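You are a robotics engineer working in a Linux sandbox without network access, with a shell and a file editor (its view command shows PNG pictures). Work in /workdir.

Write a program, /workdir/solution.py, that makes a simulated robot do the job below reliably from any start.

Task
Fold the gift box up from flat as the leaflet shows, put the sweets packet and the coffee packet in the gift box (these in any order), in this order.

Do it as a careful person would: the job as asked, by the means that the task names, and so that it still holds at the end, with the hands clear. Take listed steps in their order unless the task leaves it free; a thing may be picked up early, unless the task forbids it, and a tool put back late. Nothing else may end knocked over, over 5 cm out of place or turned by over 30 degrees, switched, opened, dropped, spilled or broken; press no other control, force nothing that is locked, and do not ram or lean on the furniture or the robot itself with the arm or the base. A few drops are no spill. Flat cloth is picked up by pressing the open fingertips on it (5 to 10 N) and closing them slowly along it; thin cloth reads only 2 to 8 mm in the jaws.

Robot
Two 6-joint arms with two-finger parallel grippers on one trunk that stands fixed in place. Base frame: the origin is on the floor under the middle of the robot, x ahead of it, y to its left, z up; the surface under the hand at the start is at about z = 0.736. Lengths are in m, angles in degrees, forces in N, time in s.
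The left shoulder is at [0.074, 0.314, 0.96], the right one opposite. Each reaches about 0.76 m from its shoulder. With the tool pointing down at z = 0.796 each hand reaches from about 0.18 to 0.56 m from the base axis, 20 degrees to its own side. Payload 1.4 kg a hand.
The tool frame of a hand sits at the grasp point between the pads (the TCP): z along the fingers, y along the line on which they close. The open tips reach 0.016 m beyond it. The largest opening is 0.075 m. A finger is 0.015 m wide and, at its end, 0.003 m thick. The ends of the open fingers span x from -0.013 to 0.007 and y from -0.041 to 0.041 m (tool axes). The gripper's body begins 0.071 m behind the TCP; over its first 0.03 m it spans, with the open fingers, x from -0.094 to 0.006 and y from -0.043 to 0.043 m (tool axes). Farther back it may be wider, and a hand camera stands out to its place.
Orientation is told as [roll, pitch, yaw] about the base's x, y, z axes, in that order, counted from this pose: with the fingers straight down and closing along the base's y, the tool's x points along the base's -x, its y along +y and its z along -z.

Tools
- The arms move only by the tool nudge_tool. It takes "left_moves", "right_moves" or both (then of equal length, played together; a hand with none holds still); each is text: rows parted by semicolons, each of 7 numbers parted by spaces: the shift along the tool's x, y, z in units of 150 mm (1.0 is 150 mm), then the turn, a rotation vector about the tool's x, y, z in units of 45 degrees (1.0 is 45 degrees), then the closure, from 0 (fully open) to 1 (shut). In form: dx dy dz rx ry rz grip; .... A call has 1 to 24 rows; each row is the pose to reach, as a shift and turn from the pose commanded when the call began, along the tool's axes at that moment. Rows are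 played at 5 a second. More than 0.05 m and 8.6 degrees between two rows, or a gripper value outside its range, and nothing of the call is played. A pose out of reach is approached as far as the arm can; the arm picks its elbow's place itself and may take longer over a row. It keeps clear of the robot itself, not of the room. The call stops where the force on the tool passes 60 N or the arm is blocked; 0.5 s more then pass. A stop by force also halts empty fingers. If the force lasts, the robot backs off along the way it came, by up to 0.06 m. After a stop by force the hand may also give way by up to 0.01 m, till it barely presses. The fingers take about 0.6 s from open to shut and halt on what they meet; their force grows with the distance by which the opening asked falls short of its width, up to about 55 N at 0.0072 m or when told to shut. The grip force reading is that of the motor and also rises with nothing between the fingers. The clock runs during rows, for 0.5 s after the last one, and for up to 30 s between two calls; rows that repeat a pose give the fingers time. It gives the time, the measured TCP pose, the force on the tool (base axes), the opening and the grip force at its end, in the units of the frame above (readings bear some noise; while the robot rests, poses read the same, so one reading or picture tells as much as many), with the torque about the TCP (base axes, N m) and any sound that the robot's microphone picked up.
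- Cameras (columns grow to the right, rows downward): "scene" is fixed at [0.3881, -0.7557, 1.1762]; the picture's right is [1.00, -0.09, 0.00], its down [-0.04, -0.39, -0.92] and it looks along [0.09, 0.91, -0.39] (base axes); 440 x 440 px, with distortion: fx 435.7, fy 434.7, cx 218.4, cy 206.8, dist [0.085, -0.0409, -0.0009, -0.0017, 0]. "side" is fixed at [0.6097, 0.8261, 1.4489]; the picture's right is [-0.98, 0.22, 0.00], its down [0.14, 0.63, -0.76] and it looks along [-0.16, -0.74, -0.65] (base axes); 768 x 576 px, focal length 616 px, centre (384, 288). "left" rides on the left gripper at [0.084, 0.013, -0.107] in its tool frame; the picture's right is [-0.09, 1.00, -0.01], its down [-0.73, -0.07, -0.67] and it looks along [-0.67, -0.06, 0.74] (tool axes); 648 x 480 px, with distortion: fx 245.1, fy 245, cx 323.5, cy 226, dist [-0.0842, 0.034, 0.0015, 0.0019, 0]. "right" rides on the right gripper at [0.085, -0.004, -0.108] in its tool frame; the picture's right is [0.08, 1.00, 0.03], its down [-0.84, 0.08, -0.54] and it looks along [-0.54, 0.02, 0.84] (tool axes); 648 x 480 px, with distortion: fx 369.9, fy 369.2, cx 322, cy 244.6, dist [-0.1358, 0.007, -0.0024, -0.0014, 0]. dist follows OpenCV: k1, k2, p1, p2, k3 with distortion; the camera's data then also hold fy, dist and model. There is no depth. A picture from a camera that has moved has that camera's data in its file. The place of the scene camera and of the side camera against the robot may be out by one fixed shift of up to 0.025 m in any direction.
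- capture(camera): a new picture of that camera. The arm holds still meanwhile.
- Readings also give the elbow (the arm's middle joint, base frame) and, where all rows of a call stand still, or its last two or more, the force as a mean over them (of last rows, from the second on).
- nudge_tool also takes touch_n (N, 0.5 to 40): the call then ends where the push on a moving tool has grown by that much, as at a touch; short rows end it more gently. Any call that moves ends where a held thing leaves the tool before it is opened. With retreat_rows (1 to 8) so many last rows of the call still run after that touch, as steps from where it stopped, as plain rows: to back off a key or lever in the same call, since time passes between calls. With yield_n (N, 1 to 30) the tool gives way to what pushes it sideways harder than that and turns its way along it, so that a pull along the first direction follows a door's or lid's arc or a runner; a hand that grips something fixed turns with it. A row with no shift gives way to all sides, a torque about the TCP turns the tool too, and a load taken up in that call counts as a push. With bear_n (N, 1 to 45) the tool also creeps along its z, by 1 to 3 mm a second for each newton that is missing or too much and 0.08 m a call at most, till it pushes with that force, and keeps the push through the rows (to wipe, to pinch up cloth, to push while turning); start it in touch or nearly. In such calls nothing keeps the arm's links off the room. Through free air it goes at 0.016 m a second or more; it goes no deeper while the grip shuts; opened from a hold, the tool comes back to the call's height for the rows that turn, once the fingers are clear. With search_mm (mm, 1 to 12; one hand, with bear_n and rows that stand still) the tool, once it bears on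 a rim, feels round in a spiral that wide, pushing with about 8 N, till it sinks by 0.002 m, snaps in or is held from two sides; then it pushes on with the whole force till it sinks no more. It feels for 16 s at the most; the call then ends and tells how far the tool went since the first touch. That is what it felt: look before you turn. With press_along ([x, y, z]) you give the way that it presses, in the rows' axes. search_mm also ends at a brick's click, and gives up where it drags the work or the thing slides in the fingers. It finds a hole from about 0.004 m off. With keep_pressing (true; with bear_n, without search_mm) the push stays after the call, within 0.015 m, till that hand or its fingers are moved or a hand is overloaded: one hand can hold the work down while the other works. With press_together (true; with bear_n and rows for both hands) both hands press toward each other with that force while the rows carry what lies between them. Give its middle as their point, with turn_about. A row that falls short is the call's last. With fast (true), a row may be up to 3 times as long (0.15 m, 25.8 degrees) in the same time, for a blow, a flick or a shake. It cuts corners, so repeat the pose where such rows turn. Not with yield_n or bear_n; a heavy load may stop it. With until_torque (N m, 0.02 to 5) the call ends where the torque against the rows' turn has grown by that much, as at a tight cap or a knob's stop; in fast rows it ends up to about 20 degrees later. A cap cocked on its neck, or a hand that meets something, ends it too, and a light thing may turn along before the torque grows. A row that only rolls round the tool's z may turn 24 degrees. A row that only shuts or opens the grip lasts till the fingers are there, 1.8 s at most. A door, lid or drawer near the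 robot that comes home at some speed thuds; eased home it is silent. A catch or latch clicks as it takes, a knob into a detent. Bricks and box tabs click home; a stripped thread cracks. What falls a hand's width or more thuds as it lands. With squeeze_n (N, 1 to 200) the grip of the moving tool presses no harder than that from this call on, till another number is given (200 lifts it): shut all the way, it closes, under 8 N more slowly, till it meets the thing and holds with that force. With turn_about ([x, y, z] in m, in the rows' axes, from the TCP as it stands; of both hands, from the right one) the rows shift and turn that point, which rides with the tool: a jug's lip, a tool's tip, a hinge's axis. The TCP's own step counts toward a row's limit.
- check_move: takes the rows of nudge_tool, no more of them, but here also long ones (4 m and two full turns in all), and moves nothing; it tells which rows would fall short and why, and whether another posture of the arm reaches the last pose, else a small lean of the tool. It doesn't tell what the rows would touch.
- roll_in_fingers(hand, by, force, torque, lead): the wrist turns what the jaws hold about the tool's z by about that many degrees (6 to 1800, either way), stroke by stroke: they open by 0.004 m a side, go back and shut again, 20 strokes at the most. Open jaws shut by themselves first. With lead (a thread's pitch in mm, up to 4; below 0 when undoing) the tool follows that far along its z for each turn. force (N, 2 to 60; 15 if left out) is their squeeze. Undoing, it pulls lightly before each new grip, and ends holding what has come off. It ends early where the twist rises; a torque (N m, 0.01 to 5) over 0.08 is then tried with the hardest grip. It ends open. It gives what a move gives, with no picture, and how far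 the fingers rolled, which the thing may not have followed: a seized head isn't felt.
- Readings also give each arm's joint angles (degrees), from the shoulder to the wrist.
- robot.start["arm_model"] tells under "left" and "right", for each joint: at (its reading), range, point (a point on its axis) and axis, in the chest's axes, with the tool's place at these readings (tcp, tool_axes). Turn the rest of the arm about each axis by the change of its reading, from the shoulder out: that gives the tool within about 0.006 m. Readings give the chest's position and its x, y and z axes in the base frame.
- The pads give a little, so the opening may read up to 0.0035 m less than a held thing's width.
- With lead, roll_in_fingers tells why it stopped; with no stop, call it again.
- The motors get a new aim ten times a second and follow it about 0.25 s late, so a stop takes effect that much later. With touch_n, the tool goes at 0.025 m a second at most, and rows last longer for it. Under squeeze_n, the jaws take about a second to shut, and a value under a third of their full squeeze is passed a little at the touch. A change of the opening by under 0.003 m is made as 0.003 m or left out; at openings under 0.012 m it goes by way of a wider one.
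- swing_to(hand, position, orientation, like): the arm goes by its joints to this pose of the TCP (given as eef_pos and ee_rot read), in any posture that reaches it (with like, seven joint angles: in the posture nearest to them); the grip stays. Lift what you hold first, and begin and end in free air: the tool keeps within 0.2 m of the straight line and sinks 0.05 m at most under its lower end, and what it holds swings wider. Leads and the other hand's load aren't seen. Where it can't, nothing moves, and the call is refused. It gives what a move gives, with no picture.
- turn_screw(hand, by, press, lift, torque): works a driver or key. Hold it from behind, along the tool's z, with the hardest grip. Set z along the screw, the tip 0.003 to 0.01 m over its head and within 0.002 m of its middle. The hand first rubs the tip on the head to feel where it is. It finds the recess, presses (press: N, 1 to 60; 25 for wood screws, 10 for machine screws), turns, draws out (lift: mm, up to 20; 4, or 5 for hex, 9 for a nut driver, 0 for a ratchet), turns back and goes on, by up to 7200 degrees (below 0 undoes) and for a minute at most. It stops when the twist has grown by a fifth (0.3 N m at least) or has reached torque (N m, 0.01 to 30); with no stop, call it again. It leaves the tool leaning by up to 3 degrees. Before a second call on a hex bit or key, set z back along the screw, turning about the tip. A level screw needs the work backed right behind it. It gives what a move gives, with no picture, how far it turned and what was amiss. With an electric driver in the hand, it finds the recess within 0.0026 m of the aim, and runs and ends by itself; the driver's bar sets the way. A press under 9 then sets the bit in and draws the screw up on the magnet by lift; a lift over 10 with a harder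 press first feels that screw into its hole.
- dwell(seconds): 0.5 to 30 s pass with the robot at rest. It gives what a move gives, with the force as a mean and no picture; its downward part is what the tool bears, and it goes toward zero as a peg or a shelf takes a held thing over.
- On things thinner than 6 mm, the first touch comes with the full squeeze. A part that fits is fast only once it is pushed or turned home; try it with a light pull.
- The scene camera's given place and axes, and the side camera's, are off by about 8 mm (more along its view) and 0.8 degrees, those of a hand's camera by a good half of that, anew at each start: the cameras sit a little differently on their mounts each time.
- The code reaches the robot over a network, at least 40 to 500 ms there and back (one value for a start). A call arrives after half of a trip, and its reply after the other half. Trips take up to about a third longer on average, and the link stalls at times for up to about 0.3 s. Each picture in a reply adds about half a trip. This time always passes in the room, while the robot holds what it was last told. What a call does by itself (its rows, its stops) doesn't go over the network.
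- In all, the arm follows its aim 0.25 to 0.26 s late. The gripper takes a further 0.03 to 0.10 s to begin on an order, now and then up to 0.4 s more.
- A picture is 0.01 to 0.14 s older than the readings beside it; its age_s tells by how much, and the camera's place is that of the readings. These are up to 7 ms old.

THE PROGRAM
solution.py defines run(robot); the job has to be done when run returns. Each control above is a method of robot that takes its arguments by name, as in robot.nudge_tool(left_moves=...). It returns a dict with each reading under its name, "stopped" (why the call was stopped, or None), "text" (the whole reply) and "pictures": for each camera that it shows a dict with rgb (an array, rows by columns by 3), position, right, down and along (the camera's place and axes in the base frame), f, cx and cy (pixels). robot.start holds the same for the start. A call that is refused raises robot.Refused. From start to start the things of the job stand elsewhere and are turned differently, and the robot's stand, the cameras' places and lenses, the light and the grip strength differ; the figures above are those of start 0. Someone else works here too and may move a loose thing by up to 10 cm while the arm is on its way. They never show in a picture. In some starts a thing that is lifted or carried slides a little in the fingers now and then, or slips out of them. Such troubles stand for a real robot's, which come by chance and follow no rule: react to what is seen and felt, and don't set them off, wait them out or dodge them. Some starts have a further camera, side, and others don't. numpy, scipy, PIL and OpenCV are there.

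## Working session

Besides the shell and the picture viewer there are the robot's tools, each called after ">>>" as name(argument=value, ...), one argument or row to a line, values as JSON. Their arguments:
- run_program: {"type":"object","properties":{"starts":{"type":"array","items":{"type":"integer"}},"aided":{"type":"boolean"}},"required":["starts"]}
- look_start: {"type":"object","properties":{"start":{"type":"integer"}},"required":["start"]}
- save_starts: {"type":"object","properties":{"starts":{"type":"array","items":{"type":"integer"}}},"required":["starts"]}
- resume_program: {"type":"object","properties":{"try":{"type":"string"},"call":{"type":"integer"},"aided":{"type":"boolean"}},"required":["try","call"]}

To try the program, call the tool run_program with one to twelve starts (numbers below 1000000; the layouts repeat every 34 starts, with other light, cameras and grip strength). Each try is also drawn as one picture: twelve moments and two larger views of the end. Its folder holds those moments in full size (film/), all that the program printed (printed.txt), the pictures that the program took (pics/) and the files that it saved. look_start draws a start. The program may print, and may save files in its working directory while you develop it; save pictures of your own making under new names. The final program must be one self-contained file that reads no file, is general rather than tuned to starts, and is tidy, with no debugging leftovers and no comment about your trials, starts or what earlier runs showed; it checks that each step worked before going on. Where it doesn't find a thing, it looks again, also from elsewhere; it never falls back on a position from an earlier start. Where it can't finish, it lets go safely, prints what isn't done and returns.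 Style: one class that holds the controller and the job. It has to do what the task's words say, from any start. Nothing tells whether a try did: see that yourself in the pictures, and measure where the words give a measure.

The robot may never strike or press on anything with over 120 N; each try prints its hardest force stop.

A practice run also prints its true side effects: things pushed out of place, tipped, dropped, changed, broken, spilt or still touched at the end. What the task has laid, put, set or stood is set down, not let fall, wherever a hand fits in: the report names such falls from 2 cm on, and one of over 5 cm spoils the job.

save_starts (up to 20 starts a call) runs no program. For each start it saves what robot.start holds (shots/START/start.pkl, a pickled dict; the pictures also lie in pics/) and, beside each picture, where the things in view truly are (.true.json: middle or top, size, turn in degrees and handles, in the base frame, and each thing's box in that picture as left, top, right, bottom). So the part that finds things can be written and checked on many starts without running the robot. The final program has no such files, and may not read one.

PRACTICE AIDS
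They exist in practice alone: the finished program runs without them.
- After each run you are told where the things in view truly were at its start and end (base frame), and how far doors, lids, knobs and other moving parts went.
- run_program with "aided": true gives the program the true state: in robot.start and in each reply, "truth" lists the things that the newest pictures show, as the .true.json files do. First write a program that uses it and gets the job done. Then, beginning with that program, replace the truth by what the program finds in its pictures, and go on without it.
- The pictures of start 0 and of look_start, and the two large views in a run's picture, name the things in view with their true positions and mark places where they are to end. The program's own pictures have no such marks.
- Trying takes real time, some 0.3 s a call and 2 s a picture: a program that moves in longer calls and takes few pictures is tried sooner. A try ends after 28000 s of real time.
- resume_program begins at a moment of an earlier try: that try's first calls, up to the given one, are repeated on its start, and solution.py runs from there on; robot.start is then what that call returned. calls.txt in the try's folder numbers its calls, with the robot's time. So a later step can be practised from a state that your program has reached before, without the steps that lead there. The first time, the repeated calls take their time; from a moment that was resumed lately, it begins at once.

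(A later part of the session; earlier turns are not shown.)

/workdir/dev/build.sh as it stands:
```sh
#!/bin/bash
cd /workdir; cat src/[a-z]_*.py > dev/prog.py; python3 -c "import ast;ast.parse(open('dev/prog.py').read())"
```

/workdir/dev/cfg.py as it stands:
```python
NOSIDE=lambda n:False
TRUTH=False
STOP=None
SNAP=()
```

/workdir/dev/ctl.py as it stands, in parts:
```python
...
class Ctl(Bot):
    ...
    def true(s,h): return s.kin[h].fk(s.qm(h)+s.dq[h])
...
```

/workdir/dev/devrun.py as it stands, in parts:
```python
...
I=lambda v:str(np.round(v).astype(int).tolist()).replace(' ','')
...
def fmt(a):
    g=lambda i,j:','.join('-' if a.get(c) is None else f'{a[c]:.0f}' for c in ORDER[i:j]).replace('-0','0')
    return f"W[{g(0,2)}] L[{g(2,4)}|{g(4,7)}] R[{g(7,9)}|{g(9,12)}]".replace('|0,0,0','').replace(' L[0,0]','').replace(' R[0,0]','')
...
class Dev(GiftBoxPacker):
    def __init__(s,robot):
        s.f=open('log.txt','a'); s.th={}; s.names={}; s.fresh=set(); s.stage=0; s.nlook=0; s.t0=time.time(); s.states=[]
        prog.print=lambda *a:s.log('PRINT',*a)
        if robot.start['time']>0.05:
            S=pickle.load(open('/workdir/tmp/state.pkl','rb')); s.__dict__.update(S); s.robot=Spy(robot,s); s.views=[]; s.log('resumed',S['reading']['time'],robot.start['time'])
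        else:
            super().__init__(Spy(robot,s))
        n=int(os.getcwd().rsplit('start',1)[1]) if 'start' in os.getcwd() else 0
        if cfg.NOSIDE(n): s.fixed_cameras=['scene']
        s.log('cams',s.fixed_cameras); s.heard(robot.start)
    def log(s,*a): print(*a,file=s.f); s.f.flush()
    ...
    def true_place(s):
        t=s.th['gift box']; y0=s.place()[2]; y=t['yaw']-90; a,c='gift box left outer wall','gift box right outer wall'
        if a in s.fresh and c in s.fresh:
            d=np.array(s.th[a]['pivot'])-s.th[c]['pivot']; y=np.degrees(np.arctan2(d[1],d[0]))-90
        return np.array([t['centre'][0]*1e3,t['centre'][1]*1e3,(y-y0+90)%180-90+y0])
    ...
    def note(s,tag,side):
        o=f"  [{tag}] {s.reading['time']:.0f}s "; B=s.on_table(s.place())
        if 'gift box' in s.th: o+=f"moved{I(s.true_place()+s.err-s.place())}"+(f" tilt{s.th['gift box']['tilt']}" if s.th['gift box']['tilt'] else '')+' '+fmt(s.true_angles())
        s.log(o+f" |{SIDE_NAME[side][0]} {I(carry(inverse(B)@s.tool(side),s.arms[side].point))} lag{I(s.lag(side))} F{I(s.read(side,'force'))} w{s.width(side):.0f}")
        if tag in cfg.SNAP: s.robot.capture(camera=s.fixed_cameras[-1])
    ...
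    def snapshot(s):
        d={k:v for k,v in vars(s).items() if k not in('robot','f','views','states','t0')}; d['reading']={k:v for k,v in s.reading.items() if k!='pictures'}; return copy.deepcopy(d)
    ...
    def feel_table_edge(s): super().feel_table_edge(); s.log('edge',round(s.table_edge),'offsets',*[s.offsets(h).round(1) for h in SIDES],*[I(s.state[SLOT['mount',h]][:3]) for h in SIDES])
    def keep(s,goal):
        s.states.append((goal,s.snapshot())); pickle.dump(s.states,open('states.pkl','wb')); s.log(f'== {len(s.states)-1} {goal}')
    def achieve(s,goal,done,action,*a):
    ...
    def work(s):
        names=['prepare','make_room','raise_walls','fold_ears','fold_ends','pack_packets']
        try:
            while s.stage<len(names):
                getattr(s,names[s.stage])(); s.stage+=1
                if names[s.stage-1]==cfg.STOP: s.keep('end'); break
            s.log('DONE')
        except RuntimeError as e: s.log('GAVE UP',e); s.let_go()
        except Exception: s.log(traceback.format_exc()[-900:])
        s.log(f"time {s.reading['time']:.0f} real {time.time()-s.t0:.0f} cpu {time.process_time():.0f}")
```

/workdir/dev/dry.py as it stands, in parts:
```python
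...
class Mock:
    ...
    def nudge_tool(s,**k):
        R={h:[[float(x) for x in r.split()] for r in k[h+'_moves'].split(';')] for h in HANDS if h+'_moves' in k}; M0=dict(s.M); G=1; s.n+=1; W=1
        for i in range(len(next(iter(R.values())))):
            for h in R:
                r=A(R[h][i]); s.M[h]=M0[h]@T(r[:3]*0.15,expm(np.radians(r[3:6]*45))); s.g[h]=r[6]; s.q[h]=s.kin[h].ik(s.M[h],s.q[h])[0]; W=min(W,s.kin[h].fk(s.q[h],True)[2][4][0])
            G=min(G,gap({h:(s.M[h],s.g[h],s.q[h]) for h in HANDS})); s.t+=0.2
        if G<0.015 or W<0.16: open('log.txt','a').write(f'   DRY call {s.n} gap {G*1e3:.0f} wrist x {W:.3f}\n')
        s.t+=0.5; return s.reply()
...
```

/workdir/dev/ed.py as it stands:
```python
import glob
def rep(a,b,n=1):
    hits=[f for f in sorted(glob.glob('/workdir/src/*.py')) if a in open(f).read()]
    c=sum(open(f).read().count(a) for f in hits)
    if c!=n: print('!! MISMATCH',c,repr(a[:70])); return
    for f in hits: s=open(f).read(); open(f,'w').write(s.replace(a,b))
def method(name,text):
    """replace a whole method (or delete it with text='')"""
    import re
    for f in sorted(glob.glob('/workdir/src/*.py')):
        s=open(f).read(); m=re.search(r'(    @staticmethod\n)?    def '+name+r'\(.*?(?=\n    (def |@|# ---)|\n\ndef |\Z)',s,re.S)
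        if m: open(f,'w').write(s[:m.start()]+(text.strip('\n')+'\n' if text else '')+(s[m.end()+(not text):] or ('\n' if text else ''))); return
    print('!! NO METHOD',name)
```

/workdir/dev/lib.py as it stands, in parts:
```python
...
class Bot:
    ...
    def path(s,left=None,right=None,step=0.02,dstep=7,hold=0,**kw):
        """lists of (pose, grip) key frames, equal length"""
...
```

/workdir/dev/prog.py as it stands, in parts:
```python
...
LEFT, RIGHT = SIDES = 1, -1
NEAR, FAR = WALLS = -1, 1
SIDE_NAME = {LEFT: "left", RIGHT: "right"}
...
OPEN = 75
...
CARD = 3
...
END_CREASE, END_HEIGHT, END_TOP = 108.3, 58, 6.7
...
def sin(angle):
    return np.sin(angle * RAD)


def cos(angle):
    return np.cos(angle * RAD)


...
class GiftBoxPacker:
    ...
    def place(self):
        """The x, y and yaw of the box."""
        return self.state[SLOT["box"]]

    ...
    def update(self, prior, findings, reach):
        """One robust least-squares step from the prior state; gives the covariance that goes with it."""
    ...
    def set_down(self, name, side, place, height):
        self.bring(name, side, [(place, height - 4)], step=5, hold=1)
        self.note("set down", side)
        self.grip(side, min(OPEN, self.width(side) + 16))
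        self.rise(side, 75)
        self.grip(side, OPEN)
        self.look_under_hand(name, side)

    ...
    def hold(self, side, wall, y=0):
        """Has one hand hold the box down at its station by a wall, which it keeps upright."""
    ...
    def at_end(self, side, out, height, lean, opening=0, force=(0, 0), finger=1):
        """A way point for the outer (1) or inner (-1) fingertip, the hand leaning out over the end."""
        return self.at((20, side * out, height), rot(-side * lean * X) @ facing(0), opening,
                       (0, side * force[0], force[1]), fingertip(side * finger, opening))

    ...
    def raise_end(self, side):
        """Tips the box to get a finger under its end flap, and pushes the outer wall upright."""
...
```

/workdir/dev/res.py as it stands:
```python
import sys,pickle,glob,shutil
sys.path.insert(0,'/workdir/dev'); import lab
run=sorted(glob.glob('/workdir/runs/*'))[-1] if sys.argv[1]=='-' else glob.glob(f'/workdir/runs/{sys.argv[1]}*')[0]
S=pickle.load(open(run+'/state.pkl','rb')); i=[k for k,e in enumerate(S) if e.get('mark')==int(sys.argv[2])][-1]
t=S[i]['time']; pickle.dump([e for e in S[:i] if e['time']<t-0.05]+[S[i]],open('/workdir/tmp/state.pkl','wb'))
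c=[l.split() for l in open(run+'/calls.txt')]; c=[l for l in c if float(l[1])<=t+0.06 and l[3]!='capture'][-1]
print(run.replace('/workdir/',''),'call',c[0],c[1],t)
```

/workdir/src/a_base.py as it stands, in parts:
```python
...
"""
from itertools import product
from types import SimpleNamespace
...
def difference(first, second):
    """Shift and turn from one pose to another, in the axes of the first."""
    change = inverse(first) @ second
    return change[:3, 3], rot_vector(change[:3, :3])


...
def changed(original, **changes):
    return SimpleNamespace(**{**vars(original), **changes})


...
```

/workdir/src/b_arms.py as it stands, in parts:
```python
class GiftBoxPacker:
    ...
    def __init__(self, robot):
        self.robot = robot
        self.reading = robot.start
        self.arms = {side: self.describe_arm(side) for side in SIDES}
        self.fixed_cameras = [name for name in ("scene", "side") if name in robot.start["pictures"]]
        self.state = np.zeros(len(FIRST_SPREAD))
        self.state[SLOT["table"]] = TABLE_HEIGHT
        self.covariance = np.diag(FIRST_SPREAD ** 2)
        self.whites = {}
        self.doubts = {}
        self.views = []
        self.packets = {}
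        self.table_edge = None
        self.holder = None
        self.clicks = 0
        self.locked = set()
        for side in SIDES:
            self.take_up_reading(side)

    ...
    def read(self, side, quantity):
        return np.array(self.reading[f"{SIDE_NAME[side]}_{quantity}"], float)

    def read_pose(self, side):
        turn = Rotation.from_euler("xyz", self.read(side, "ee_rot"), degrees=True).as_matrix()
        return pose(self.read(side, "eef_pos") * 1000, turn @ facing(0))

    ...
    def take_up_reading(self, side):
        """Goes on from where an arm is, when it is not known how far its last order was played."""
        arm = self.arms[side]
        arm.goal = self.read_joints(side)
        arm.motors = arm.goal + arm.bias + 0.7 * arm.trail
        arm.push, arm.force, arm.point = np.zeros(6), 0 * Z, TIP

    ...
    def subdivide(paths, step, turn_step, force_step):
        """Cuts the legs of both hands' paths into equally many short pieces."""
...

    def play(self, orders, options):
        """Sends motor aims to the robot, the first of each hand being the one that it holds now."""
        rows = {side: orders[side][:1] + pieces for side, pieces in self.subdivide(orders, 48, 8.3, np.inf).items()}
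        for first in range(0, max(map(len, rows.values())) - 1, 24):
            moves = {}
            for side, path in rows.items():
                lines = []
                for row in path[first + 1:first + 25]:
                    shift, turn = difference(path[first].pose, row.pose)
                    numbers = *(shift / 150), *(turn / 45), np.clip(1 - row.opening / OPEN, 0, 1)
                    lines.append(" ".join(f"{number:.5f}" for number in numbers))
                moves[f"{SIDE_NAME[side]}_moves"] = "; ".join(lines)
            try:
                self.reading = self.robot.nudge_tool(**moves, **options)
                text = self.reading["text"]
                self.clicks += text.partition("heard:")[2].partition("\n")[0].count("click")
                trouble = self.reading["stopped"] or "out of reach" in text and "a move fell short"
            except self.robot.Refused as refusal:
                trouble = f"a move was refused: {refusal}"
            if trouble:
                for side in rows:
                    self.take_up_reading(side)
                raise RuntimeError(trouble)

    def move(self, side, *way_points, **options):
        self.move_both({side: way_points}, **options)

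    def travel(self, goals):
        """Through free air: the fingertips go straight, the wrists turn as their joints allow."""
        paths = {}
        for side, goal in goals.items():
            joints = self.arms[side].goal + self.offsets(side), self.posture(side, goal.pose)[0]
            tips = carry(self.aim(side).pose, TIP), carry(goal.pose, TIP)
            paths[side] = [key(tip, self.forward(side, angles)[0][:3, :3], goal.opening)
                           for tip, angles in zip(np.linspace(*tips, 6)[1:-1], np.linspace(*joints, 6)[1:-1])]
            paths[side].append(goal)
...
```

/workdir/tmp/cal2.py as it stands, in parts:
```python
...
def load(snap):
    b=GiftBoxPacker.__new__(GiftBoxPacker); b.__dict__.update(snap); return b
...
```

```bash
cd /workdir && cat tmp/t1.py | head -30; cat dev/dry2.py; python3 - <<'E'
import json,glob,numpy as np
for n in range(34):
    T={}
    for f in glob.glob(f'shots/{n}/pics/*.true.json'):
        d=json.load(open(f)); d=d if isinstance(d,list) else d.get('things',d)
        for t in d: T[t['name']]=t
    o=f'{n:2d} '
    for k,t in T.items():
        if 'now' in t or 'centre' not in t: continue
        c=np.array(t['centre'])*1e3
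        if k=='gift box': o+=f" BOX({c[0]:.0f},{c[1]:.0f},{(t['yaw'])%180-90:.0f})"
    for k in ('sweets packet','coffee packet'):
        t=T[k]; c=np.array(t['centre'])*1e3; s=np.array([74,314*np.sign(c[1])]); b=np.degrees(np.arctan2(*(c[:2]-s)[::-1]))
        o+=f" {k[0]}({c[0]:.0f},{c[1]:.0f} d{np.linalg.norm(c[:2]-s):.0f} a{(t['yaw']-b+90)%180-90:.0f})"
    for k,t in T.items():
        if 'now' in t or 'centre' not in t or k in('gift box','sweets packet','coffee packet'): continue
        c=np.array(t['centre'])*1e3; o+=f" {k[:7]}({c[0]:.0f},{c[1]:.0f})"
    print(o)
E
```

```text
import sys,pickle,json,time; sys.path.insert(0,'/workdir/dev')
from prog import *
np.set_printoptions(suppress=True,linewidth=200)
def truth(n):
    o={}
    for c in('scene','side'):
        for t in json.load(open(f'/workdir/shots/{n}/pics/000_{c}.true.json'))['things']: o[t['name']]=t
    return o
def err(p,t,y0=0):
    if p is None: return None
    d=p-[t['centre'][0]*1e3,t['centre'][1]*1e3,t['yaw']-y0]; d[2]=(d[2]+90)%180-90; return d.round().astype(int).tolist()
if __name__=='__main__':
  for n in range(34):
    S=pickle.load(open(f'/workdir/shots/{n}/start.pkl','rb')); T=truth(n); o=[n]
    for cams in(['scene'],['scene','side']):
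        t0=time.time(); b=GiftBoxPacker(SimpleNamespace(start=S)); b.views=[b.view(c,S['pictures'][c]) for c in cams]
        b.assume('box',(420,0,0),100); q=b.locate_box(260,90,True)
        o+=[f'{q:.2f}',err(b.place(),T['gift box'],90)]+[err(b.locate_packet(k,b.views,(430,s*200,0),340),T[k+' packet']) for k,s in(('sweets',1),('coffee',-1))]+['|']
    print(*o,f'{time.time()-t0:.1f}')
"""kinematic dry run with faked perception: dry2.py STARTS..."""
import sys,json,pickle,traceback; sys.path.insert(0,'/workdir/dev')
import coll, prog
from prog import *
def truth(n):
    o={}
    for c in('scene','side'):
        for t in json.load(open(f'/workdir/shots/{n}/pics/000_{c}.true.json'))['things']: o[t['name']]=t
    return o
class Dry(GiftBoxPacker):
    def __init__(s,n,edge):
        S=pickle.load(open(f'/workdir/shots/{n}/start.pkl','rb')); s.T=truth(n); s.E=edge; s.q=None; s.msg={}; s.rows=0; s.calls=0; s.pics=0; s.acts=[]
        super().__init__(SimpleNamespace(start=S)); s.q={h:s.arms[h].goal for h in SIDES}
        s.packets={k:np.r_[np.array(s.T[k+' packet']['centre'][:2])*1e3,s.T[k+' packet']['yaw']] for k in PACKETS}
    def where(s): return '/'.join(f.name for f in traceback.extract_stack() if f.filename.endswith('prog.py') and f.name not in('work','achieve','<lambda>','move','move_both','<dictcomp>'))[-45:]
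    def warn(s,k,v): k=(k,s.where()); s.msg[k]=max(s.msg.get(k,-99),round(v))
    def read_joints(s,h): return super().read_joints(h) if s.q is None else s.q[h]
    def synchronise(s,h): pass
    def note(s,*a): pass
    def capture(s,n): s.pics+=1
    def match_box(s,*a): g=s.T['gift box']; return np.r_[np.array(g['centre'][:2])*1e3,g['yaw']%180-90],1
    def locate_box(s,*a,**k): s.doubts={}; return 1
    def find_packet(s,n): pass
    def pull_nearer(s,n,h): super().pull_nearer(n,h); p=s.arms[h].points[0][:2]; s.packets[n][:2]=p+unit(s.packets[n][:2]-p)*465; s.acts.append('pull')
    def look_under_hand(s,*a): s.pics+=1; return 0
    def width(s,h): w=s.where(); return 70 if 'break' in w else 3 if 'hold' in w or 'wedge' in w else 48
    def lag(s,h): return Z*16*('feel' in s.where() and s.aim(h).pose[0,3]>s.E)
    def press_end_home(s,h): super().press_end_home(h); s.clicks+=2
    def achieve(s,goal,done,action,*a):
        def act(): s.acts.append(goal[:3]); action()
        super().achieve(goal,done,act,*a)
    def plan(s,h,wps):
        arm,o=super().plan(h,wps); d=length(np.concatenate(difference(s.forward(h,arm.goal)[0],wps[-1].pose)))
        if d>2: s.warn('miss'+SIDE_NAME[h][0],d)
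        return arm,o
    def play(s,orders,options):
        n=len(next(iter(orders.values()))); s.rows+=n; s.calls+=1+n//24; op={h:s.arms[h].opening for h in SIDES}
        for i in list(range(1,n,2))+[n-1]:
            for h in orders: s.q[h]=s.backward(h,orders[h][i].pose,s.q[h],0)[0]; op[h]=orders[h][i].opening
            S={}
            for h in SIDES:
                M=s.forward(h,s.q[h])[0]; cz=carry(M,[88,0,-110])[2]-s.table()
                if cz<55 and not s.arms[h].force.any(): s.warn('camlow',-cz)
                M[:3,3]/=1e3; S[SIDE_NAME[h]]=(M,1-op[h]/75,s.q[h]*RAD)
            g=coll.gap(S)*1e3
            if g<15: s.warn('gap',-g)
        for h in orders: s.q[h]=s.arms[h].goal
if __name__=='__main__':
    full=sys.argv[1]=='full'
    for a in sys.argv[2:]:
        n,_,e=a.partition(':'); b=Dry(int(n),float(e or (360 if n=='0' else 240))); prog.print=lambda *a:print('   ',b.where(),*a)
        try: b.work() if full else (b.prepare(),b.make_room())
        except RuntimeError as e: print('   FAIL',e)
        print(a,'E',round(b.table_edge),'rows',b.rows,'calls',b.calls,'pics',b.pics,' '.join(b.acts),[p[:2].round().astype(int).tolist() for p in b.packets.values()])
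        for k,v in b.msg.items(): print('     ',*k,abs(v) if k[0][0]=='m' else -v)
 0  BOX(516,120,18) s(522,420 d460 a-27) c(474,-263 d403 a5)
 1  BOX(428,153,16) s(223,390 d167 a-5) c(407,-134 d379 a-39)
 2  BOX(471,-83,18) s(425,223 d363 a-54) c(516,-419 d454 a-36)
 3  BOX(464,124,40) s(427,441 d375 a-51) c(510,-266 d439 a28)
 4  BOX(407,-94,3) s(253,223 d201 a-68) c(424,-394 d359 a41)
 5  BOX(516,-186,14) s(505,144 d463 a-38) c(339,-445 d296 a28)
 6  BOX(445,60,29) s(553,420 d491 a-78) c(625,-343 d552 a-40)
 7  BOX(497,-104,24) s(420,241 d354 a20) c(451,-468 d407 a-62)
 8  BOX(424,-102,-8) s(518,249 d449 a-21) c(533,-456 d480 a-59)
 9  BOX(440,-61,43) s(230,280 d160 a27) c(448,-308 d374 a-70)
10  BOX(431,-25,58) s(373,372 d305 a51) c(383,-257 d314 a25)
11  BOX(369,-134,-26) s(308,240 d245 a77) c(340,-505 d327 a-22)
12  BOX(429,-135,-25) s(390,258 d321 a-71) c(400,-447 d352 a15)
13  BOX(413,50,50) s(377,351 d305 a-5) c(428,-286 d355 a15)
14  BOX(437,45,-16) s(256,360 d188 a23) c(495,-343 d422 a-25)
15  BOX(338,-63,21) s(514,316 d440 a72) c(379,-345 d307 a11)
16  BOX(425,-129,18) s(455,266 d384 a-20) c(431,-465 d388 a63)
17  BOX(496,61,35) s(575,279 d502 a-85) c(529,-420 d467 a54)
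18  BOX(383,-232,-17) s(373,129 d352 a13) c(458,-465 d413 a54)
19  BOX(496,-136,-33) s(616,179 d559 a57) c(678,-342 d605 a72)
20  BOX(456,-147,-22) s(537,130 d498 a5) c(274,-425 d229 a62) leaflet(734,-224)
21  BOX(479,35,50) s(489,367 d418 a-77) c(596,-278 d523 a-81)
22  BOX(367,-139,4) s(348,305 d274 a-12) c(245,-373 d181 a1)
23  BOX(428,76,-43) s(345,299 d271 a-32) c(441,-369 d371 a-2)
24  BOX(415,-119,89) s(520,222 d455 a-58) c(377,-386 d311 a-2)
25  BOX(410,-206,-13) s(509,112 d480 a90) c(292,-464 d265 a-16)
26  BOX(365,-8,-16) s(428,265 d357 a-6) c(432,-356 d360 a-26) leaflet(686,9)
27  BOX(452,-63,30) s(336,217 d279 a45) c(491,-456 d441 a81)
28  BOX(306,99,8) s(424,450 d375 a7) c(630,-187 d570 a72)
29  BOX(439,-29,17) s(351,266 d281 a21) c(348,-410 d290 a-24) leaflet(679,-265)
30  BOX(488,-143,-54) s(359,59 d382 a52) c(347,-496 d328 a30)
31  BOX(435,-210,63) s(596,130 d553 a-64) c(409,-510 d388 a29)
32  BOX(446,-21,-40) s(374,245 d308 a-46) c(405,-425 d349 a-28)
33  BOX(329,83,8) s(345,382 d279 a59) c(550,-303 d476 a65)
```

```bash
cd /workdir && awk '/== 11/,/== 13/' runs/044_start4/log.txt | cut -c1-200; head -5 runs/044_start4/calls.txt | cut -c1-200; python3 - <<'E'
import json
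d=json.load(open('/workdir/shots/4/pics/000_side.true.json'))
for t in d['things']:
    if 'right' in t['name'] or t['name']=='gift box': print(t)
print([k for k in d])
E
```

```text
== 11 locking the right end
look30 341s q0.95 [389,52,0] W[81,86] L[82,90] R[85,89] err[-6,0,0] z-0
  [lift] 348s moved[1,0,0] tilt13 W[81,74] L[82,92] R[87,91|1,0,0] |r [22,-257,12] lag[-2,2,0] F[0,-1,2] w0
  [set] 351s moved[-5,5,0] W[81,86] L[82,92] R[87,91|11,6,6] |r [19,-208,22] lag[1,3,6] F[6,-4,-5] w0
  [upright] 358s moved[-5,5,0] W[81,86] L[82,92] R[89,91|87,1,1] |r [19,-105,42] lag[1,-3,0] F[6,-4,-4] w0
  [rolled] 369s moved[-5,5,0] W[84,86] L[82,92] R[89,91|87,83,41] |r [23,-67,43] lag[-3,-6,-5] F[0,2,5] w44
  [deep] 372s moved[-5,5,0] W[86,86] L[82,92] R[90,90|89,98,51] |r [24,-106,18] lag[-4,-8,-7] F[0,2,8] w35
  [pinch] 376s moved[-5,5,0] W[84,86] L[82,92|1,0,0] R[90,90|90,70,110] |r [24,-101,20] lag[-4,-5,-6] F[7,5,0] w9
  [open] 382s moved[-4,5,0] W[84,86] L[82,92|1,0,0] R[90,90|90,70,108] |r [21,-103,18] lag[-1,-3,-4] F[-10,-5,1] w28
look31 388s q0.92 [385,56,0] W[83,85] L[81,89] R[86,89|88,56,95] err[-6,-1,0] z-0 TRUE W[84,87] L[82,92|1,0,0] R[90,90|90,70,108]
== 12 locking the right end
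  [lift] 395s moved[7,-3,0] tilt4 W[84,84] L[82,92|1,0,0] R[90,90|90,70,107] |r [20,-256,12] lag[0,1,0] F[1,-2,3] w0
  [set] 398s moved[-4,3,0] W[84,86] L[82,92|1,0,0] R[90,90|90,70,107] |r [23,-203,27] lag[-3,-2,1] F[5,-2,-4] w0
  [upright] 405s moved[-4,3,0] W[84,86] L[82,92|1,0,0] R[90,90|90,69,108] |r [18,-104,45] lag[2,-4,-3] F[-2,-6,-3] w0
  [rolled] 417s moved[-4,3,0] W[87,86] L[82,92|1,0,0] R[77,90|21,62,66] |r [22,-92,41] lag[-2,19,-6] F[0,-2,7] w46
  [deep] 420s moved[-4,3,0] W[83,86] L[82,92|1,0,0] R[94,94|20,86,94] |r [21,-122,20] lag[-1,8,-7] F[-1,-2,8] w34
  [pinch] 423s moved[-4,3,0] W[82,86] L[82,92|1,0,0] R[87,90|25,78,104] |r [22,-101,17] lag[-2,-5,-3] F[3,2,0] w2
  [open] 430s moved[-4,3,0] W[78,86] L[82,92|1,0,0] R[87,91|27,78,104] |r [22,-102,17] lag[-2,-4,-3] F[2,2,3] w27
look32 436s q0.86 [381,59,0] W[78,84] L[81,89] R[89,94|33,67,110] err[-6,-1,0] z-0 TRUE W[78,86] L[82,92|1,0,0] R[90,95|33,78,102]
== 13 locking the right end
1 0.8 s swing_to
2 1.6 s swing_to
3 3.8 s nudge_tool
4 3.9 s capture
5 4.1 s capture
{'name': 'gift box', 'centre': [0.407, -0.094, 0.732], 'size': [0.216, 0.133, 0.003], 'yaw': -87.0, 'tilt': 0, 'foot_top_z': [0.731, 0.734], 'box': [269, 235, 402, 342]}
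{'name': 'gift box right front ear', 'centre': [0.319, -0.233, 0.732], 'handles': [[0.325, -0.258, 0.732]], 'moves': 'turns', 'axis': [-1.0, -0.05, 0.0], 'pivot': [0.316, -0.203, 0.732], 'now': 0.0, 'shut_open': [90.0, 0.0], 'box': [408, 225, 444, 251]}
{'name': 'gift box right wall top', 'centre': [0.415, -0.263, 0.732], 'moves': 'turns', 'axis': [-1.0, -0.05, 0.0], 'pivot': [0.415, -0.26, 0.732], 'now': 0.0, 'shut_open': [90.0, 0.0], 'box': [332, 213, 411, 224]}
{'name': 'gift box right outer wall', 'centre': [0.414, -0.231, 0.732], 'moves': 'turns', 'axis': [-1.0, -0.05, 0.0], 'pivot': [0.412, -0.202, 0.732], 'now': 0.0, 'shut_open': [90.0, 0.0], 'box': [319, 214, 413, 243]}
{'name': 'gift box right inner wall', 'centre': [0.417, -0.295, 0.732], 'handles': [[0.418, -0.316, 0.732]], 'moves': 'turns', 'axis': [-1.0, -0.05, 0.0], 'pivot': [0.416, -0.267, 0.732], 'now': 0.0, 'shut_open': [90.0, 0.0], 'box': [333, 204, 414, 222]}
{'name': 'gift box right back ear', 'centre': [0.508, -0.224, 0.732], 'handles': [[0.505, -0.248, 0.732]], 'moves': 'turns', 'axis': [-1.0, -0.05, 0.0], 'pivot': [0.508, -0.194, 0.732], 'now': 0.0, 'shut_open': [90.0, 0.0], 'box': [284, 211, 327, 235]}
['time_s', 'things']
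```

```bash
cd /workdir && ls runs/044_start4/pics | head -30; tail -25 runs/040*/log.txt | cut -c1-200;  tail -22 runs/039*/log.txt | cut -c1-200
```

```text
000_left.json
000_left.png
000_right.json
000_right.png
000_scene.json
000_scene.png
000_side.json
000_side.png
004_scene.json
004_scene.png
005_side.json
005_side.png
006_left.json
006_left.png
007_right.json
007_right.png
009_scene.json
009_scene.png
010_side.json
010_side.png
011_left.json
011_left.png
012_right.json
012_right.png
014_scene.json
014_scene.png
015_side.json
015_side.png
016_left.json
016_left.png
resumed 469.9 469.9
== 12 prep
[pinched] 481s (0.375,-0.008,88) W[88,89] L[87,87|51,52,63] R[90,90|90,93,86] |r [67,-57,34] lag[1,-2,0] F[7,2,0] w2
[hold] 483s (0.391,-0.001,90) W[88,90] L[87,87|51,52,63] R[90,90|90,93,86] |r [66,-60,31] lag[0,2,3] F[4,2,11] w2
[up] 490s (0.391,-0.001,90) W[88,90] L[88,89|76,52,63] R[90,90|90,93,86] |l [19,119,32] lag[1,-7,8] F[0,2,-4] w60
[deep] 496s (0.391,-0.001,90) W[90,90] L[90,90|88,70,83] R[90,90|90,93,86] |l [20,117,14] lag[0,-3,0] F[-2,-1,6] w36
== 13 exp
[sq6] 499s (0.392,-0.001,89) W[90,89] L[90,90|90,72,108] R[90,90|90,93,86] |l [19,109,15] lag[-1,-4,3] F[3,-3,0] w9
4.0
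[sq10] 503s (0.391,-0.001,90) W[90,89] L[90,90|90,72,108] R[90,90|90,93,86] |l [18,107,16] lag[2,-2,2] F[-6,3,-3] w9
29.1
[sq15] 506s (0.391,-0.001,90) W[90,89] L[90,90|90,72,108] R[90,90|90,93,86] |l [18,107,16] lag[2,-2,2] F[-5,4,-4] w9
29.2
[sq20] 509s (0.391,-0.001,90) W[90,89] L[90,90|90,72,108] R[90,90|90,93,86] |l [18,107,16] lag[2,-2,2] F[-2,2,-3] w9
28.7
[f10] 511s (0.391,-0.001,90) W[90,89] L[90,90|90,72,108] R[90,90|90,93,86] |l [19,108,12] lag[1,-3,4] F[2,-1,13] w9
[f20] 513s (0.391,-0.001,90) W[90,89] L[90,90|90,72,108] R[90,90|90,93,86] |l [17,108,10] lag[3,-3,6] F[2,-1,23] w9
[f30] 515s (0.391,-0.001,90) W[90,89] L[90,90|90,72,108] R[90,90|90,93,86] |l [14,110,5] lag[6,-5,11] F[-1,-1,29] w9
[f40] 516s (0.391,-0.001,90) W[90,89] L[90,90|90,72,108] R[90,90|90,93,86] |l [12,111,2] lag[7,-6,14] F[-2,-1,36] w9
[slow] 524s (0.391,-0.001,90) W[90,89] L[90,90|90,76,103] R[90,90|90,93,86] |l [18,105,13] lag[1,0,1] F[-2,1,5] w15
[open] 525s (0.391,-0.001,89) W[90,89] L[90,90|90,76,103] R[90,90|90,93,86] |l [18,106,13] lag[1,-1,1] F[-7,3,4] w30
resumed 432.3 432.3
== 11 probe
   !! heard: click, click
[above] 450s (0.377,-0.005,89) W[88,87] L[87,87|51,52,63] R[90,90|90,84,95] |r [2,-104,73] lag[-1,1,-5] F[1,0,3] w52
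[f5] 452s (0.377,-0.005,89) W[88,87] L[87,87|51,52,63] R[90,90|90,85,94] |r [-1,-103,62] lag[1,0,0] F[0,0,10] w52
[f10] 454s (0.377,-0.005,89) W[88,87] L[87,87|51,52,63] R[90,90|90,85,94] |r [-1,-103,61] lag[2,0,1] F[2,2,14] w52
[f20] 455s (0.377,-0.005,89) W[88,87] L[87,87|51,52,63] R[90,90|90,89,91] |r [-2,-103,60] lag[2,0,2] F[0,1,23] w52
[f30] 457s (0.377,-0.005,89) W[88,87] L[87,87|51,52,63] R[90,90|90,90,90] |r [-5,-105,54] lag[6,2,8] F[-1,2,30] w52
[f42] 459s (0.377,-0.005,89) W[88,87] L[87,87|51,52,63] R[90,90|90,90,90] |r [-7,-105,53] lag[7,2,9] F[0,1,40] w52
[off] 462s (0.377,-0.006,89) W[88,87] L[87,87|51,52,63] R[90,90|90,90,89]
```

```bash
cd /workdir && python3 - <<'E'
s=open('dev/devrun.py').read()
s=s.replace("""        o=f"  [{tag}] {s.reading['time']:.0f}s ";""","""        s.keep(tag,False); o=f"  {len(s.states)-1}[{tag}] {s.reading['time']:.0f}s ";""")
s=s.replace("""    def keep(s,goal):
        s.states.append((goal,s.snapshot())); pickle.dump(s.states,open('states.pkl','wb')); s.log(f'== {len(s.states)-1} {goal}')""","""    def keep(s,goal,say=True):
        os.makedirs('states',exist_ok=True); pickle.dump(s.snapshot(),open(f'states/{len(s.states)}.pkl','wb')); s.states.append(goal)
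        if say: s.log(f'== {len(s.states)-1} {goal}')""")
s=s.replace("""        try:
            while s.stage<len(names):""","""        try:
            if cfg.EXP:
                import exp; getattr(exp,cfg.EXP)(s)
                if not cfg.GO_ON: return
            while s.stage<len(names):""")
s=s.replace("os.makedirs('states',exist_ok=True); pickle.dump(s.snapshot(),open(f'states/{len(s.states)}.pkl','wb')); s.states.append(goal)","f=open('states.pkl','ab'); pickle.dump(s.snapshot(),f); f.close(); s.states.append(goal)")
s=s.replace("""o+=f"moved{I(s.true_place()+s.err-s.place())}"+""","""o+=f"m{I(s.true_place()+s.err-s.place())}"+""")
open('dev/devrun.py','w').write(s)
open('dev/res.py','w').write('''"""res.py RUN K: prepare resuming from snapshot K"""
import sys,pickle; sys.path.insert(0,'/workdir/dev')
run,k=sys.argv[1],int(sys.argv[2]); f=open(f'/workdir/runs/{run}/states.pkl','rb'); S=pickle.load(f)
if isinstance(S,list): S=S[k][1]
else:
    for _ in range(k): S=pickle.load(f)
pickle.dump(S,open('/workdir/tmp/state.pkl','wb')); t=S['reading']['time']
L=[l.split() for l in open(f'/workdir/runs/{run}/calls.txt') if l[0].isdigit()]
print('time',t,[l for l in L if abs(float(l[1])-t)<0.35 and 'capture' not in l])
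''')
open('dev/cfg.py','w').write('''NOSIDE=lambda n:False
TRUTH=False
STOP=None
SNAP=()
EXP='e1'
GO_ON=False
''')
open('dev/exp.py','w').write('''from prog import *
def to_deep(s,side):
    s.hold(-side,FAR,-side*50); s.raise_end(side)
    def rolling(bend):
        out = END_CREASE - END_TOP * sin(bend / 2) - 38 * sin(bend) + CARD * cos(bend)
        height = CARD / 2 + END_HEIGHT + END_TOP * cos(bend / 2) + 38 * cos(bend) + CARD * sin(bend)
        lean = np.interp(bend, (0, 90, 130), (45, 25, 0))
        return s.at_end(side, out, height, lean, (117 - out) / cos(lean), (-2.5 * cos(bend), -2.5 * sin(bend)), finger=-1)
    s.move(side, s.at_end(side, 118, 60, 50), s.at_end(side, 120, 95, 45), step=10)
    s.move(side, *(rolling(bend) for bend in np.linspace(0, 135, 36)), hold=4, squeeze_n=200)
    s.note("rolled", side)
    s.move(side, s.at_end(side, 115, 24, 0, 40), s.at_end(side, 114, 12, 0, 35, (0, -3)), step=4, hold=2)
    s.note("deep", side)
def e1(s):
    side=RIGHT; to_deep(s,side)
    s.log([s.th[k]['now'] for k in s.th if 'right' in k])
    for w in np.arange(32,9,-3.1):
        s.move(side,s.at_end(side,113,12,0,w,(0,-3)),hold=2); s.note(f'w{w:.0f}',side)
''')
E
dev/build.sh; python3 dev/res.py 044_start4 11
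```

```text
time 334.8 [['231', '334.8', 's', 'nudge_tool']]
```

>>> resume_program(
  try="044_start4",
  call=231,
  aided=true,
)

```text
start 4: the program ran to its end; ended at 384 s after 28 calls; force stops 0; side effects: giftbox right side is still touched; picture: runs/045_start4/film.png
truly, at the start (base frame, m): gift box middle [0.407, -0.094, 0.732], turned -87.0 degrees; sweets packet middle [0.253, 0.223, 0.745], turned -95.0 degrees; gift box inside top [0.411, -0.094, 0.734], turned -87.0 degrees; coffee packet middle [0.424, -0.394, 0.749], turned 28.0 degrees; gift box left front ear middle [0.306, 0.036, 0.732], turned to 0.0 degrees (shut 90.0, open 0.0); gift box left outer wall middle [0.4, 0.044, 0.732], turned to 0.0 degrees (shut 90.0, open 0.0); gift box left wall top middle [0.398, 0.076, 0.732], turned to 0.0 degrees (shut 90.0, open 0.0); gift box left inner wall middle [0.397, 0.108, 0.732], turned to 0.0 degrees (shut 90.0, open 0.0); gift box front wall middle [0.311, -0.099, 0.732], turned to 0.0 degrees (shut 90.0, open 0.0); gift box right front ear middle [0.319, -0.233, 0.732], turned to 0.0 degrees (shut 90.0, open 0.0); gift box right wall top middle [0.415, -0.263, 0.732], turned to 0.0 degrees (shut 90.0, open 0.0); gift box left back ear middle [0.494, 0.045, 0.732], turned to 0.0 degrees (shut 90.0, open 0.0); gift box right outer wall middle [0.414, -0.231, 0.732], turned to 0.0 degrees (shut 90.0, open 0.0); gift box right inner wall middle [0.417, -0.295, 0.732], turned to 0.0 degrees (shut 90.0, open 0.0); gift box back wall middle [0.502, -0.089, 0.732], turned to 0.0 degrees (shut 90.0, open 0.0); gift box right back ear middle [0.508, -0.224, 0.732], turned to 0.0 degrees (shut 90.0, open 0.0)
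truly, at the end (base frame, m): gift box middle [0.39, 0.068, 0.732], turned -90.0 degrees; sweets packet middle [0.408, 0.367, 0.745], turned 1.0 degrees; gift box inside top [0.394, 0.068, 0.734], turned -90.0 degrees; coffee packet middle [0.424, -0.394, 0.749], turned 28.0 degrees; gift box right back ear middle [0.445, -0.038, 0.771], turned to 87.1 degrees (shut 90.0, open 0.0); gift box right outer wall middle [0.391, -0.059, 0.755], turned to 51.2 degrees (shut 90.0, open 0.0); gift box right wall top middle [0.391, -0.076, 0.781], turned to 56.5 degrees (shut 90.0, open 0.0); gift box right inner wall middle [0.391, -0.053, 0.802], turned to 33.4 degrees (shut 90.0, open 0.0); gift box right front ear middle [0.351, -0.039, 0.763], turned to 87.3 degrees (shut 90.0, open 0.0); gift box back wall middle [0.471, 0.068, 0.758], turned to 61.4 degrees (shut 90.0, open 0.0); gift box left back ear middle [0.443, 0.172, 0.771], turned to 91.9 degrees (shut 90.0, open 0.0); gift box front wall middle [0.32, 0.067, 0.761], turned to 83.1 degrees (shut 90.0, open 0.0); gift box left front ear middle [0.349, 0.177, 0.763], turned to 82.0 degrees (shut 90.0, open 0.0); gift box left outer wall middle [0.389, 0.205, 0.732], turned to 0.0 degrees (shut 90.0, open 0.0); gift box left wall top middle [0.389, 0.238, 0.732], turned to 0.0 degrees (shut 90.0, open 0.0); gift box left inner wall middle [0.389, 0.269, 0.732], turned to 0.0 degrees (shut 90.0, open 0.0)
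truly, parts that move: gift box left front ear turns from 90 (shut) to 0 (open) degrees: 0 at the start, -16 to 143.4 on the way, 82 at the end; gift box left outer wall turns from 90 (shut) to 0 (open) degrees: 0 at the start, 0 to 0.4 on the way, 0 at the end; gift box left wall top turns from 90 (shut) to 0 (open) degrees: 0 at the start, 0 to 0 on the way, 0 at the end; gift box left inner wall turns from 90 (shut) to 0 (open) degrees: 0 at the start, 0 to 0 on the way, 0 at the end; gift box front wall turns from 90 (shut) to 0 (open) degrees: 0 at the start, 0 to 144.2 on the way, 83.1 at the end; gift box right front ear turns from 90 (shut) to 0 (open) degrees: 0 at the start, -16 to 151.6 on the way, 87.3 at the end; gift box right wall top turns from 90 (shut) to 0 (open) degrees: 0 at the start, 0 to 98.1 on the way, 56.5 at the end; gift box left back ear turns from 90 (shut) to 0 (open) degrees: 0 at the start, 0 to 160.1 on the way, 91.9 at the end
```

```bash
cd /workdir && cat $(ls -d runs/* | tail -1)/log.txt | cut -c1-200
```

```text
resumed 334.8 334.8
cams ['scene', 'side']
look30 340s q0.94 [389,53,0] W[81,86] L[82,90] R[85,89] err[-6,1,0] z-0
  0[lift] 346s m[2,-1,0] tilt13 W[81,74] L[82,92] R[87,91|1,0,0] |r [22,-257,12] lag[-2,2,0] F[1,-1,2] w0
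  1[set] 349s m[-4,5,0] W[81,87] L[82,92] R[87,91|12,7,6] |r [19,-206,24] lag[1,1,4] F[5,-3,-5] w0
  2[upright] 356s m[-4,6,0] W[81,87] L[82,92] R[89,91|87,1,1] |r [20,-106,42] lag[0,-3,0] F[5,-2,-4] w0
  3[rolled] 367s m[-4,6,0] W[84,87] L[82,92] R[89,91|87,82,46] |r [24,-68,41] lag[-4,-5,-3] F[-3,1,4] w44
  4[deep] 370s m[-4,6,0] W[86,87] L[82,92] R[89,90|89,98,52] |r [23,-106,17] lag[-3,-8,-6] F[-3,-1,7] w35
[89.4, 97.8, 88.7, 51.9, 89.5]
  5[w32] 371s m[-4,6,0] W[86,87] L[82,92] R[89,90|89,98,54] |r [22,-106,17] lag[-2,-7,-6] F[-2,2,5] w33
   !! stopped in row 2 (right hand): the held thing left the tool; the commanded pose is now the measured one
GAVE UP stopped in row 2 (right hand): the held thing left the tool; the commanded pose is now the measured one
   !! left hand out of reach, approached as far as the arm can: row 3 (row 3: the arm would meet the other arm; short by 0.006 m and 1.0 degrees)
PRINT While letting go: a move fell short
   !! right hand out of reach, approached as far as the arm can: row 1 (row 1: the arm would meet the other arm; short by 0.037 m and 3.0 degrees)
PRINT While letting go: a move fell short
   !! right hand out of reach, approached as far as the arm can: row 1 (row 1: the arm would meet the other arm; short by 0.025 m and 0.0 degrees)
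PRINT While letting go: a move fell short
   !! right hand out of reach, approached as far as the arm can: row 1 (row 1: the arm would meet the other arm; short by 0.024 m and 0.0 degrees)
PRINT While letting go: a move fell short
time 384 real 89 cpu 1
```

```bash
cd /workdir && grep -h "stopped in\|out of reach" runs/*/log.txt | sed 's/[0-9.]\+/N/g' | cut -c1-230 | sort | uniq -c | sort -rn | head -12; python3 - <<'E'
import sys; sys.path.insert(0,'dev')
from ed import *
method('play','''
    def play(self, orders, options):
        """Sends motor aims to the robot, the first of each hand being the one that it holds now.

        The robot also stops when a flap merely comes off a finger; then the rest is sent again.
        """
        rows = {side: orders[side][:1] + pieces for side, pieces in self.subdivide(orders, 48, 8.3, np.inf).items()}
        while max(map(len, rows.values())) > 1:
            moves = {f"{SIDE_NAME[side]}_moves": "; ".join(self.row_text(path[0], row) for row in path[1:25])
                     for side, path in rows.items()}
            try:
                self.reading = self.robot.nudge_tool(**moves, **options)
                text = self.reading["text"]
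                self.clicks += text.partition("heard:")[2].partition("\\n")[0].count("click")
                trouble = self.reading["stopped"] or "out of reach" in text and "a move fell short"
            except self.robot.Refused as refusal:
                trouble = f"a move was refused: {refusal}"
            if trouble:
                lost_touch = re.search(r"row (\\d+).*left the tool", trouble)
                if lost_touch and self.carried is None:
                    return self.play({side: [changed(path[0], pose=self.read_pose(side)), *path[int(lost_touch[1]):]]
                                      for side, path in rows.items()}, options)
                for side in rows:
                    self.take_up_reading(side)
                raise RuntimeError(trouble)
            rows = {side: path[24:] for side, path in rows.items()}
        return None

    @staticmethod
    def row_text(origin, order):
        shift, turn = difference(origin.pose, order.pose)
        numbers = *(shift / 150), *(turn / 45), np.clip(1 - order.opening / OPEN, 0, 1)
        return " ".join(f"{number:.5f}" for number in numbers)
''')
rep('from itertools import product','import re\nfrom itertools import product')
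rep("        self.holder = None\n        self.clicks = 0","        self.holder = None\n        self.carried = None\n        self.clicks = 0")
rep("[changed(path[0], pose=self.read_pose(side)), *path[int(lost_touch[1]):]]\n                                      for side, path in rows.items()}, options)",
    "[changed(path[row], pose=self.read_pose(side)), *path[row:]]\n                                      for side, path in rows.items()}, options)")
rep("                    return self.play({side:","                    row = int(lost_touch[1])\n                    return self.play({side:")
s=open('dev/devrun.py').read()
s=s.replace("S=pickle.load(open('/workdir/tmp/state.pkl','rb')); s.__dict__.update(S);","S=pickle.load(open('/workdir/tmp/state.pkl','rb')); s.carried=None; s.__dict__.update(S);")
s=s.replace("f'{a[c]:.0f}'","f'{a[c]:.{cfg.DEC if c[0] in (\"outer\",\"top\",\"inner\") and a[c]>30 else 0}f}'")
open('dev/devrun.py','w').write(s)
E
echo "DEC=1" >> dev/cfg.py; dev/build.sh; python3 dev/res.py 045_start4 4; sed -i 's/side=RIGHT; to_deep(s,side)/side=RIGHT/' dev/exp.py
```

```text
     21    !! right hand out of reach, approached as far as the arm can: row N (row N: the arm would meet the other arm; short by N m and N degrees)
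      8    !! right hand out of reach, approached as far as the arm can: row N (row N: the arm would meet the robot's body; short by N m and N degrees)
      4    !! left hand out of reach, approached as far as the arm can: row N (row N: the arm would meet the other arm; short by N m and N degrees)
      2    STOP stopped in row N (right hand): the force on the tool passed its limit at N N (the readings are from after the stop); the commanded pose is now the measured one
      2    !! stopped in row N (right hand): the held thing left the tool; the commanded pose is now the measured one
      2    !! stopped in row N (right hand): the force on the tool passed its limit at N N (the readings are from after the stop); the commanded pose is now the measured one
      1 GAVE UP stopped in row N (right hand): the held thing left the tool; the commanded pose is now the measured one
      1    STOP stopped in row N (right hand): the held thing left the tool; the commanded pose is now the measured one
      1    STOP stopped in row N (right hand): the arm was blocked (hand on something outside); the commanded pose is now the measured one
      1    !! stopped in row N (right hand): the arm was blocked (hand on something outside); the commanded pose is now the measured one
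      1    !! right hand out of reach, approached as far as the arm can: row N (row N: joint N at its end (N is at the shoulder); short by N m and N degrees)
      1    !! left hand out of reach, approached as far as the arm can: row N (row N: the arm would meet the robot's body; short by N m and N degrees)
time 370.0 [['247', '370.0', 's', 'nudge_tool']]
```

```bash
cd /workdir && cat >> dev/exp.py <<'E'
    s.log('bias',s.arms[side].bias.round(1))
    for w in (16,20,28):
        s.move(side,s.at_end(side,106+w/2,12,0,w),hold=2); s.note(f'w{w:.0f}',side)
    s.move(side,s.at_end(side,120,75,0,28),hold=1); s.note('up',side)
    for o,z in ((180,110),(140,80),(180,110)):
        s.move(side,s.at_end(side,o,z,10,28),free=True); s.note('free',side); s.log('bias',s.arms[side].bias.round(1))
E
```

```text
(no output)
```

>>> resume_program(
  try="045_start4",
  call=247,
  aided=true,
)

```text
start 4: the program ran to its end; ended at 384 s after 12 calls; force stops 0; side effects: none; picture: runs/046_start4/film.png
truly, at the start (base frame, m): gift box middle [0.407, -0.094, 0.732], turned -87.0 degrees; sweets packet middle [0.253, 0.223, 0.745], turned -95.0 degrees; gift box inside top [0.411, -0.094, 0.734], turned -87.0 degrees; coffee packet middle [0.424, -0.394, 0.749], turned 28.0 degrees; gift box left front ear middle [0.306, 0.036, 0.732], turned to 0.0 degrees (shut 90.0, open 0.0); gift box left outer wall middle [0.4, 0.044, 0.732], turned to 0.0 degrees (shut 90.0, open 0.0); gift box left wall top middle [0.398, 0.076, 0.732], turned to 0.0 degrees (shut 90.0, open 0.0); gift box left inner wall middle [0.397, 0.108, 0.732], turned to 0.0 degrees (shut 90.0, open 0.0); gift box front wall middle [0.311, -0.099, 0.732], turned to 0.0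 degrees (shut 90.0, open 0.0); gift box right front ear middle [0.319, -0.233, 0.732], turned to 0.0 degrees (shut 90.0, open 0.0); gift box right wall top middle [0.415, -0.263, 0.732], turned to 0.0 degrees (shut 90.0, open 0.0); gift box left back ear middle [0.494, 0.045, 0.732], turned to 0.0 degrees (shut 90.0, open 0.0); gift box right outer wall middle [0.414, -0.231, 0.732], turned to 0.0 degrees (shut 90.0, open 0.0); gift box right inner wall middle [0.417, -0.295, 0.732], turned to 0.0 degrees (shut 90.0, open 0.0); gift box back wall middle [0.502, -0.089, 0.732], turned to 0.0 degrees (shut 90.0, open 0.0); gift box right back ear middle [0.508, -0.224, 0.732], turned to 0.0 degrees (shut 90.0, open 0.0)
truly, at the end (base frame, m): gift box middle [0.391, 0.069, 0.732], turned -90.0 degrees; sweets packet middle [0.408, 0.367, 0.745], turned 1.0 degrees; gift box inside top [0.395, 0.069, 0.734], turned -90.0 degrees; coffee packet middle [0.424, -0.394, 0.749], turned 28.0 degrees; gift box right back ear middle [0.445, -0.038, 0.771], turned to 87.1 degrees (shut 90.0, open 0.0); gift box right outer wall middle [0.391, -0.058, 0.755], turned to 51.1 degrees (shut 90.0, open 0.0); gift box right wall top middle [0.391, -0.075, 0.781], turned to 56.4 degrees (shut 90.0, open 0.0); gift box right inner wall middle [0.391, -0.052, 0.802], turned to 33.5 degrees (shut 90.0, open 0.0); gift box right front ear middle [0.351, -0.037, 0.763], turned to 87.3 degrees (shut 90.0, open 0.0); gift box back wall middle [0.472, 0.069, 0.758], turned to 61.4 degrees (shut 90.0, open 0.0); gift box left back ear middle [0.445, 0.173, 0.771], turned to 91.9 degrees (shut 90.0, open 0.0); gift box front wall middle [0.321, 0.069, 0.761], turned to 83.1 degrees (shut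 90.0, open 0.0); gift box left front ear middle [0.351, 0.178, 0.763], turned to 82.0 degrees (shut 90.0, open 0.0); gift box left outer wall middle [0.391, 0.206, 0.732], turned to 0.0 degrees (shut 90.0, open 0.0); gift box left wall top middle [0.392, 0.239, 0.732], turned to 0.0 degrees (shut 90.0, open 0.0); gift box left inner wall middle [0.392, 0.271, 0.732], turned to 0.0 degrees (shut 90.0, open 0.0)
truly, parts that move: gift box left front ear turns from 90 (shut) to 0 (open) degrees: 0 at the start, 0 to 82.1 on the way, 82 at the end; gift box left outer wall turns from 90 (shut) to 0 (open) degrees: 0 at the start, 0 to 0.2 on the way, 0 at the end; gift box left wall top turns from 90 (shut) to 0 (open) degrees: 0 at the start, 0 to 0 on the way, 0 at the end; gift box left inner wall turns from 90 (shut) to 0 (open) degrees: 0 at the start, 0 to 0 on the way, 0 at the end; gift box front wall turns from 90 (shut) to 0 (open) degrees: 0 at the start, 0 to 86 on the way, 83.1 at the end; gift box right front ear turns from 90 (shut) to 0 (open) degrees: 0 at the start, 0 to 93.4 on the way, 87.3 at the end; gift box right wall top turns from 90 (shut) to 0 (open) degrees: 0 at the start, 0 to 98 on the way, 56.4 at the end; gift box left back ear turns from 90 (shut) to 0 (open) degrees: 0 at the start, 0 to 92.1 on the way, 91.9 at the end
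```

```bash
cd /workdir && cat $(ls -d runs/* | tail -1)/log.txt | cut -c1-200 | sed 's/L\[82,92[^]]*\]//'
```

```text
resumed 370.0 370.0
cams ['scene', 'side']
[89.4, 97.8, 88.7, 51.9, 89.5]
  0[w32] 371s m[-4,6,0] W[86,87]  R[89,90|88.8,97.8,54.3] |r [23,-106,17] lag[-3,-7,-6] F[-2,0,5] w33
   !! stopped in row 3 (right hand): the held thing left the tool; the commanded pose is now the measured one
GAVE UP stopped in row 3 (right hand): the held thing left the tool; the commanded pose is now the measured one
   !! left hand out of reach, approached as far as the arm can: row 3 (row 3: the arm would meet the other arm; short by 0.006 m and 1.0 degrees)
PRINT While letting go: a move fell short
   !! right hand out of reach, approached as far as the arm can: row 1 (row 1: the arm would meet the other arm; short by 0.04 m and 3.0 degrees)
PRINT While letting go: a move fell short
   !! right hand out of reach, approached as far as the arm can: row 1 (row 1: the arm would meet the other arm; short by 0.026 m and 2.0 degrees)
PRINT While letting go: a move fell short
   !! right hand out of reach, approached as far as the arm can: row 1 (row 1: the arm would meet the other arm; short by 0.024 m and 2.0 degrees)
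PRINT While letting go: a move fell short
time 384 real 20 cpu 0
```

```bash
cd /workdir && python3 - <<'E'
import sys; sys.path.insert(0,'dev')
from ed import *
rep('''        self.note("set down", side)
''','''        self.note("set down", side)
        self.carried = None
''')
rep('''        self.holder = None
        for side in SIDES:
            for _ in range(3):''','''        self.holder = self.carried = None
        for side in SIDES:
            for _ in range(3):''')
E
sed -i 's/^    side=RIGHT$/    side=RIGHT; s.carried=None/' dev/exp.py; dev/build.sh
```

```text
(no output)
```

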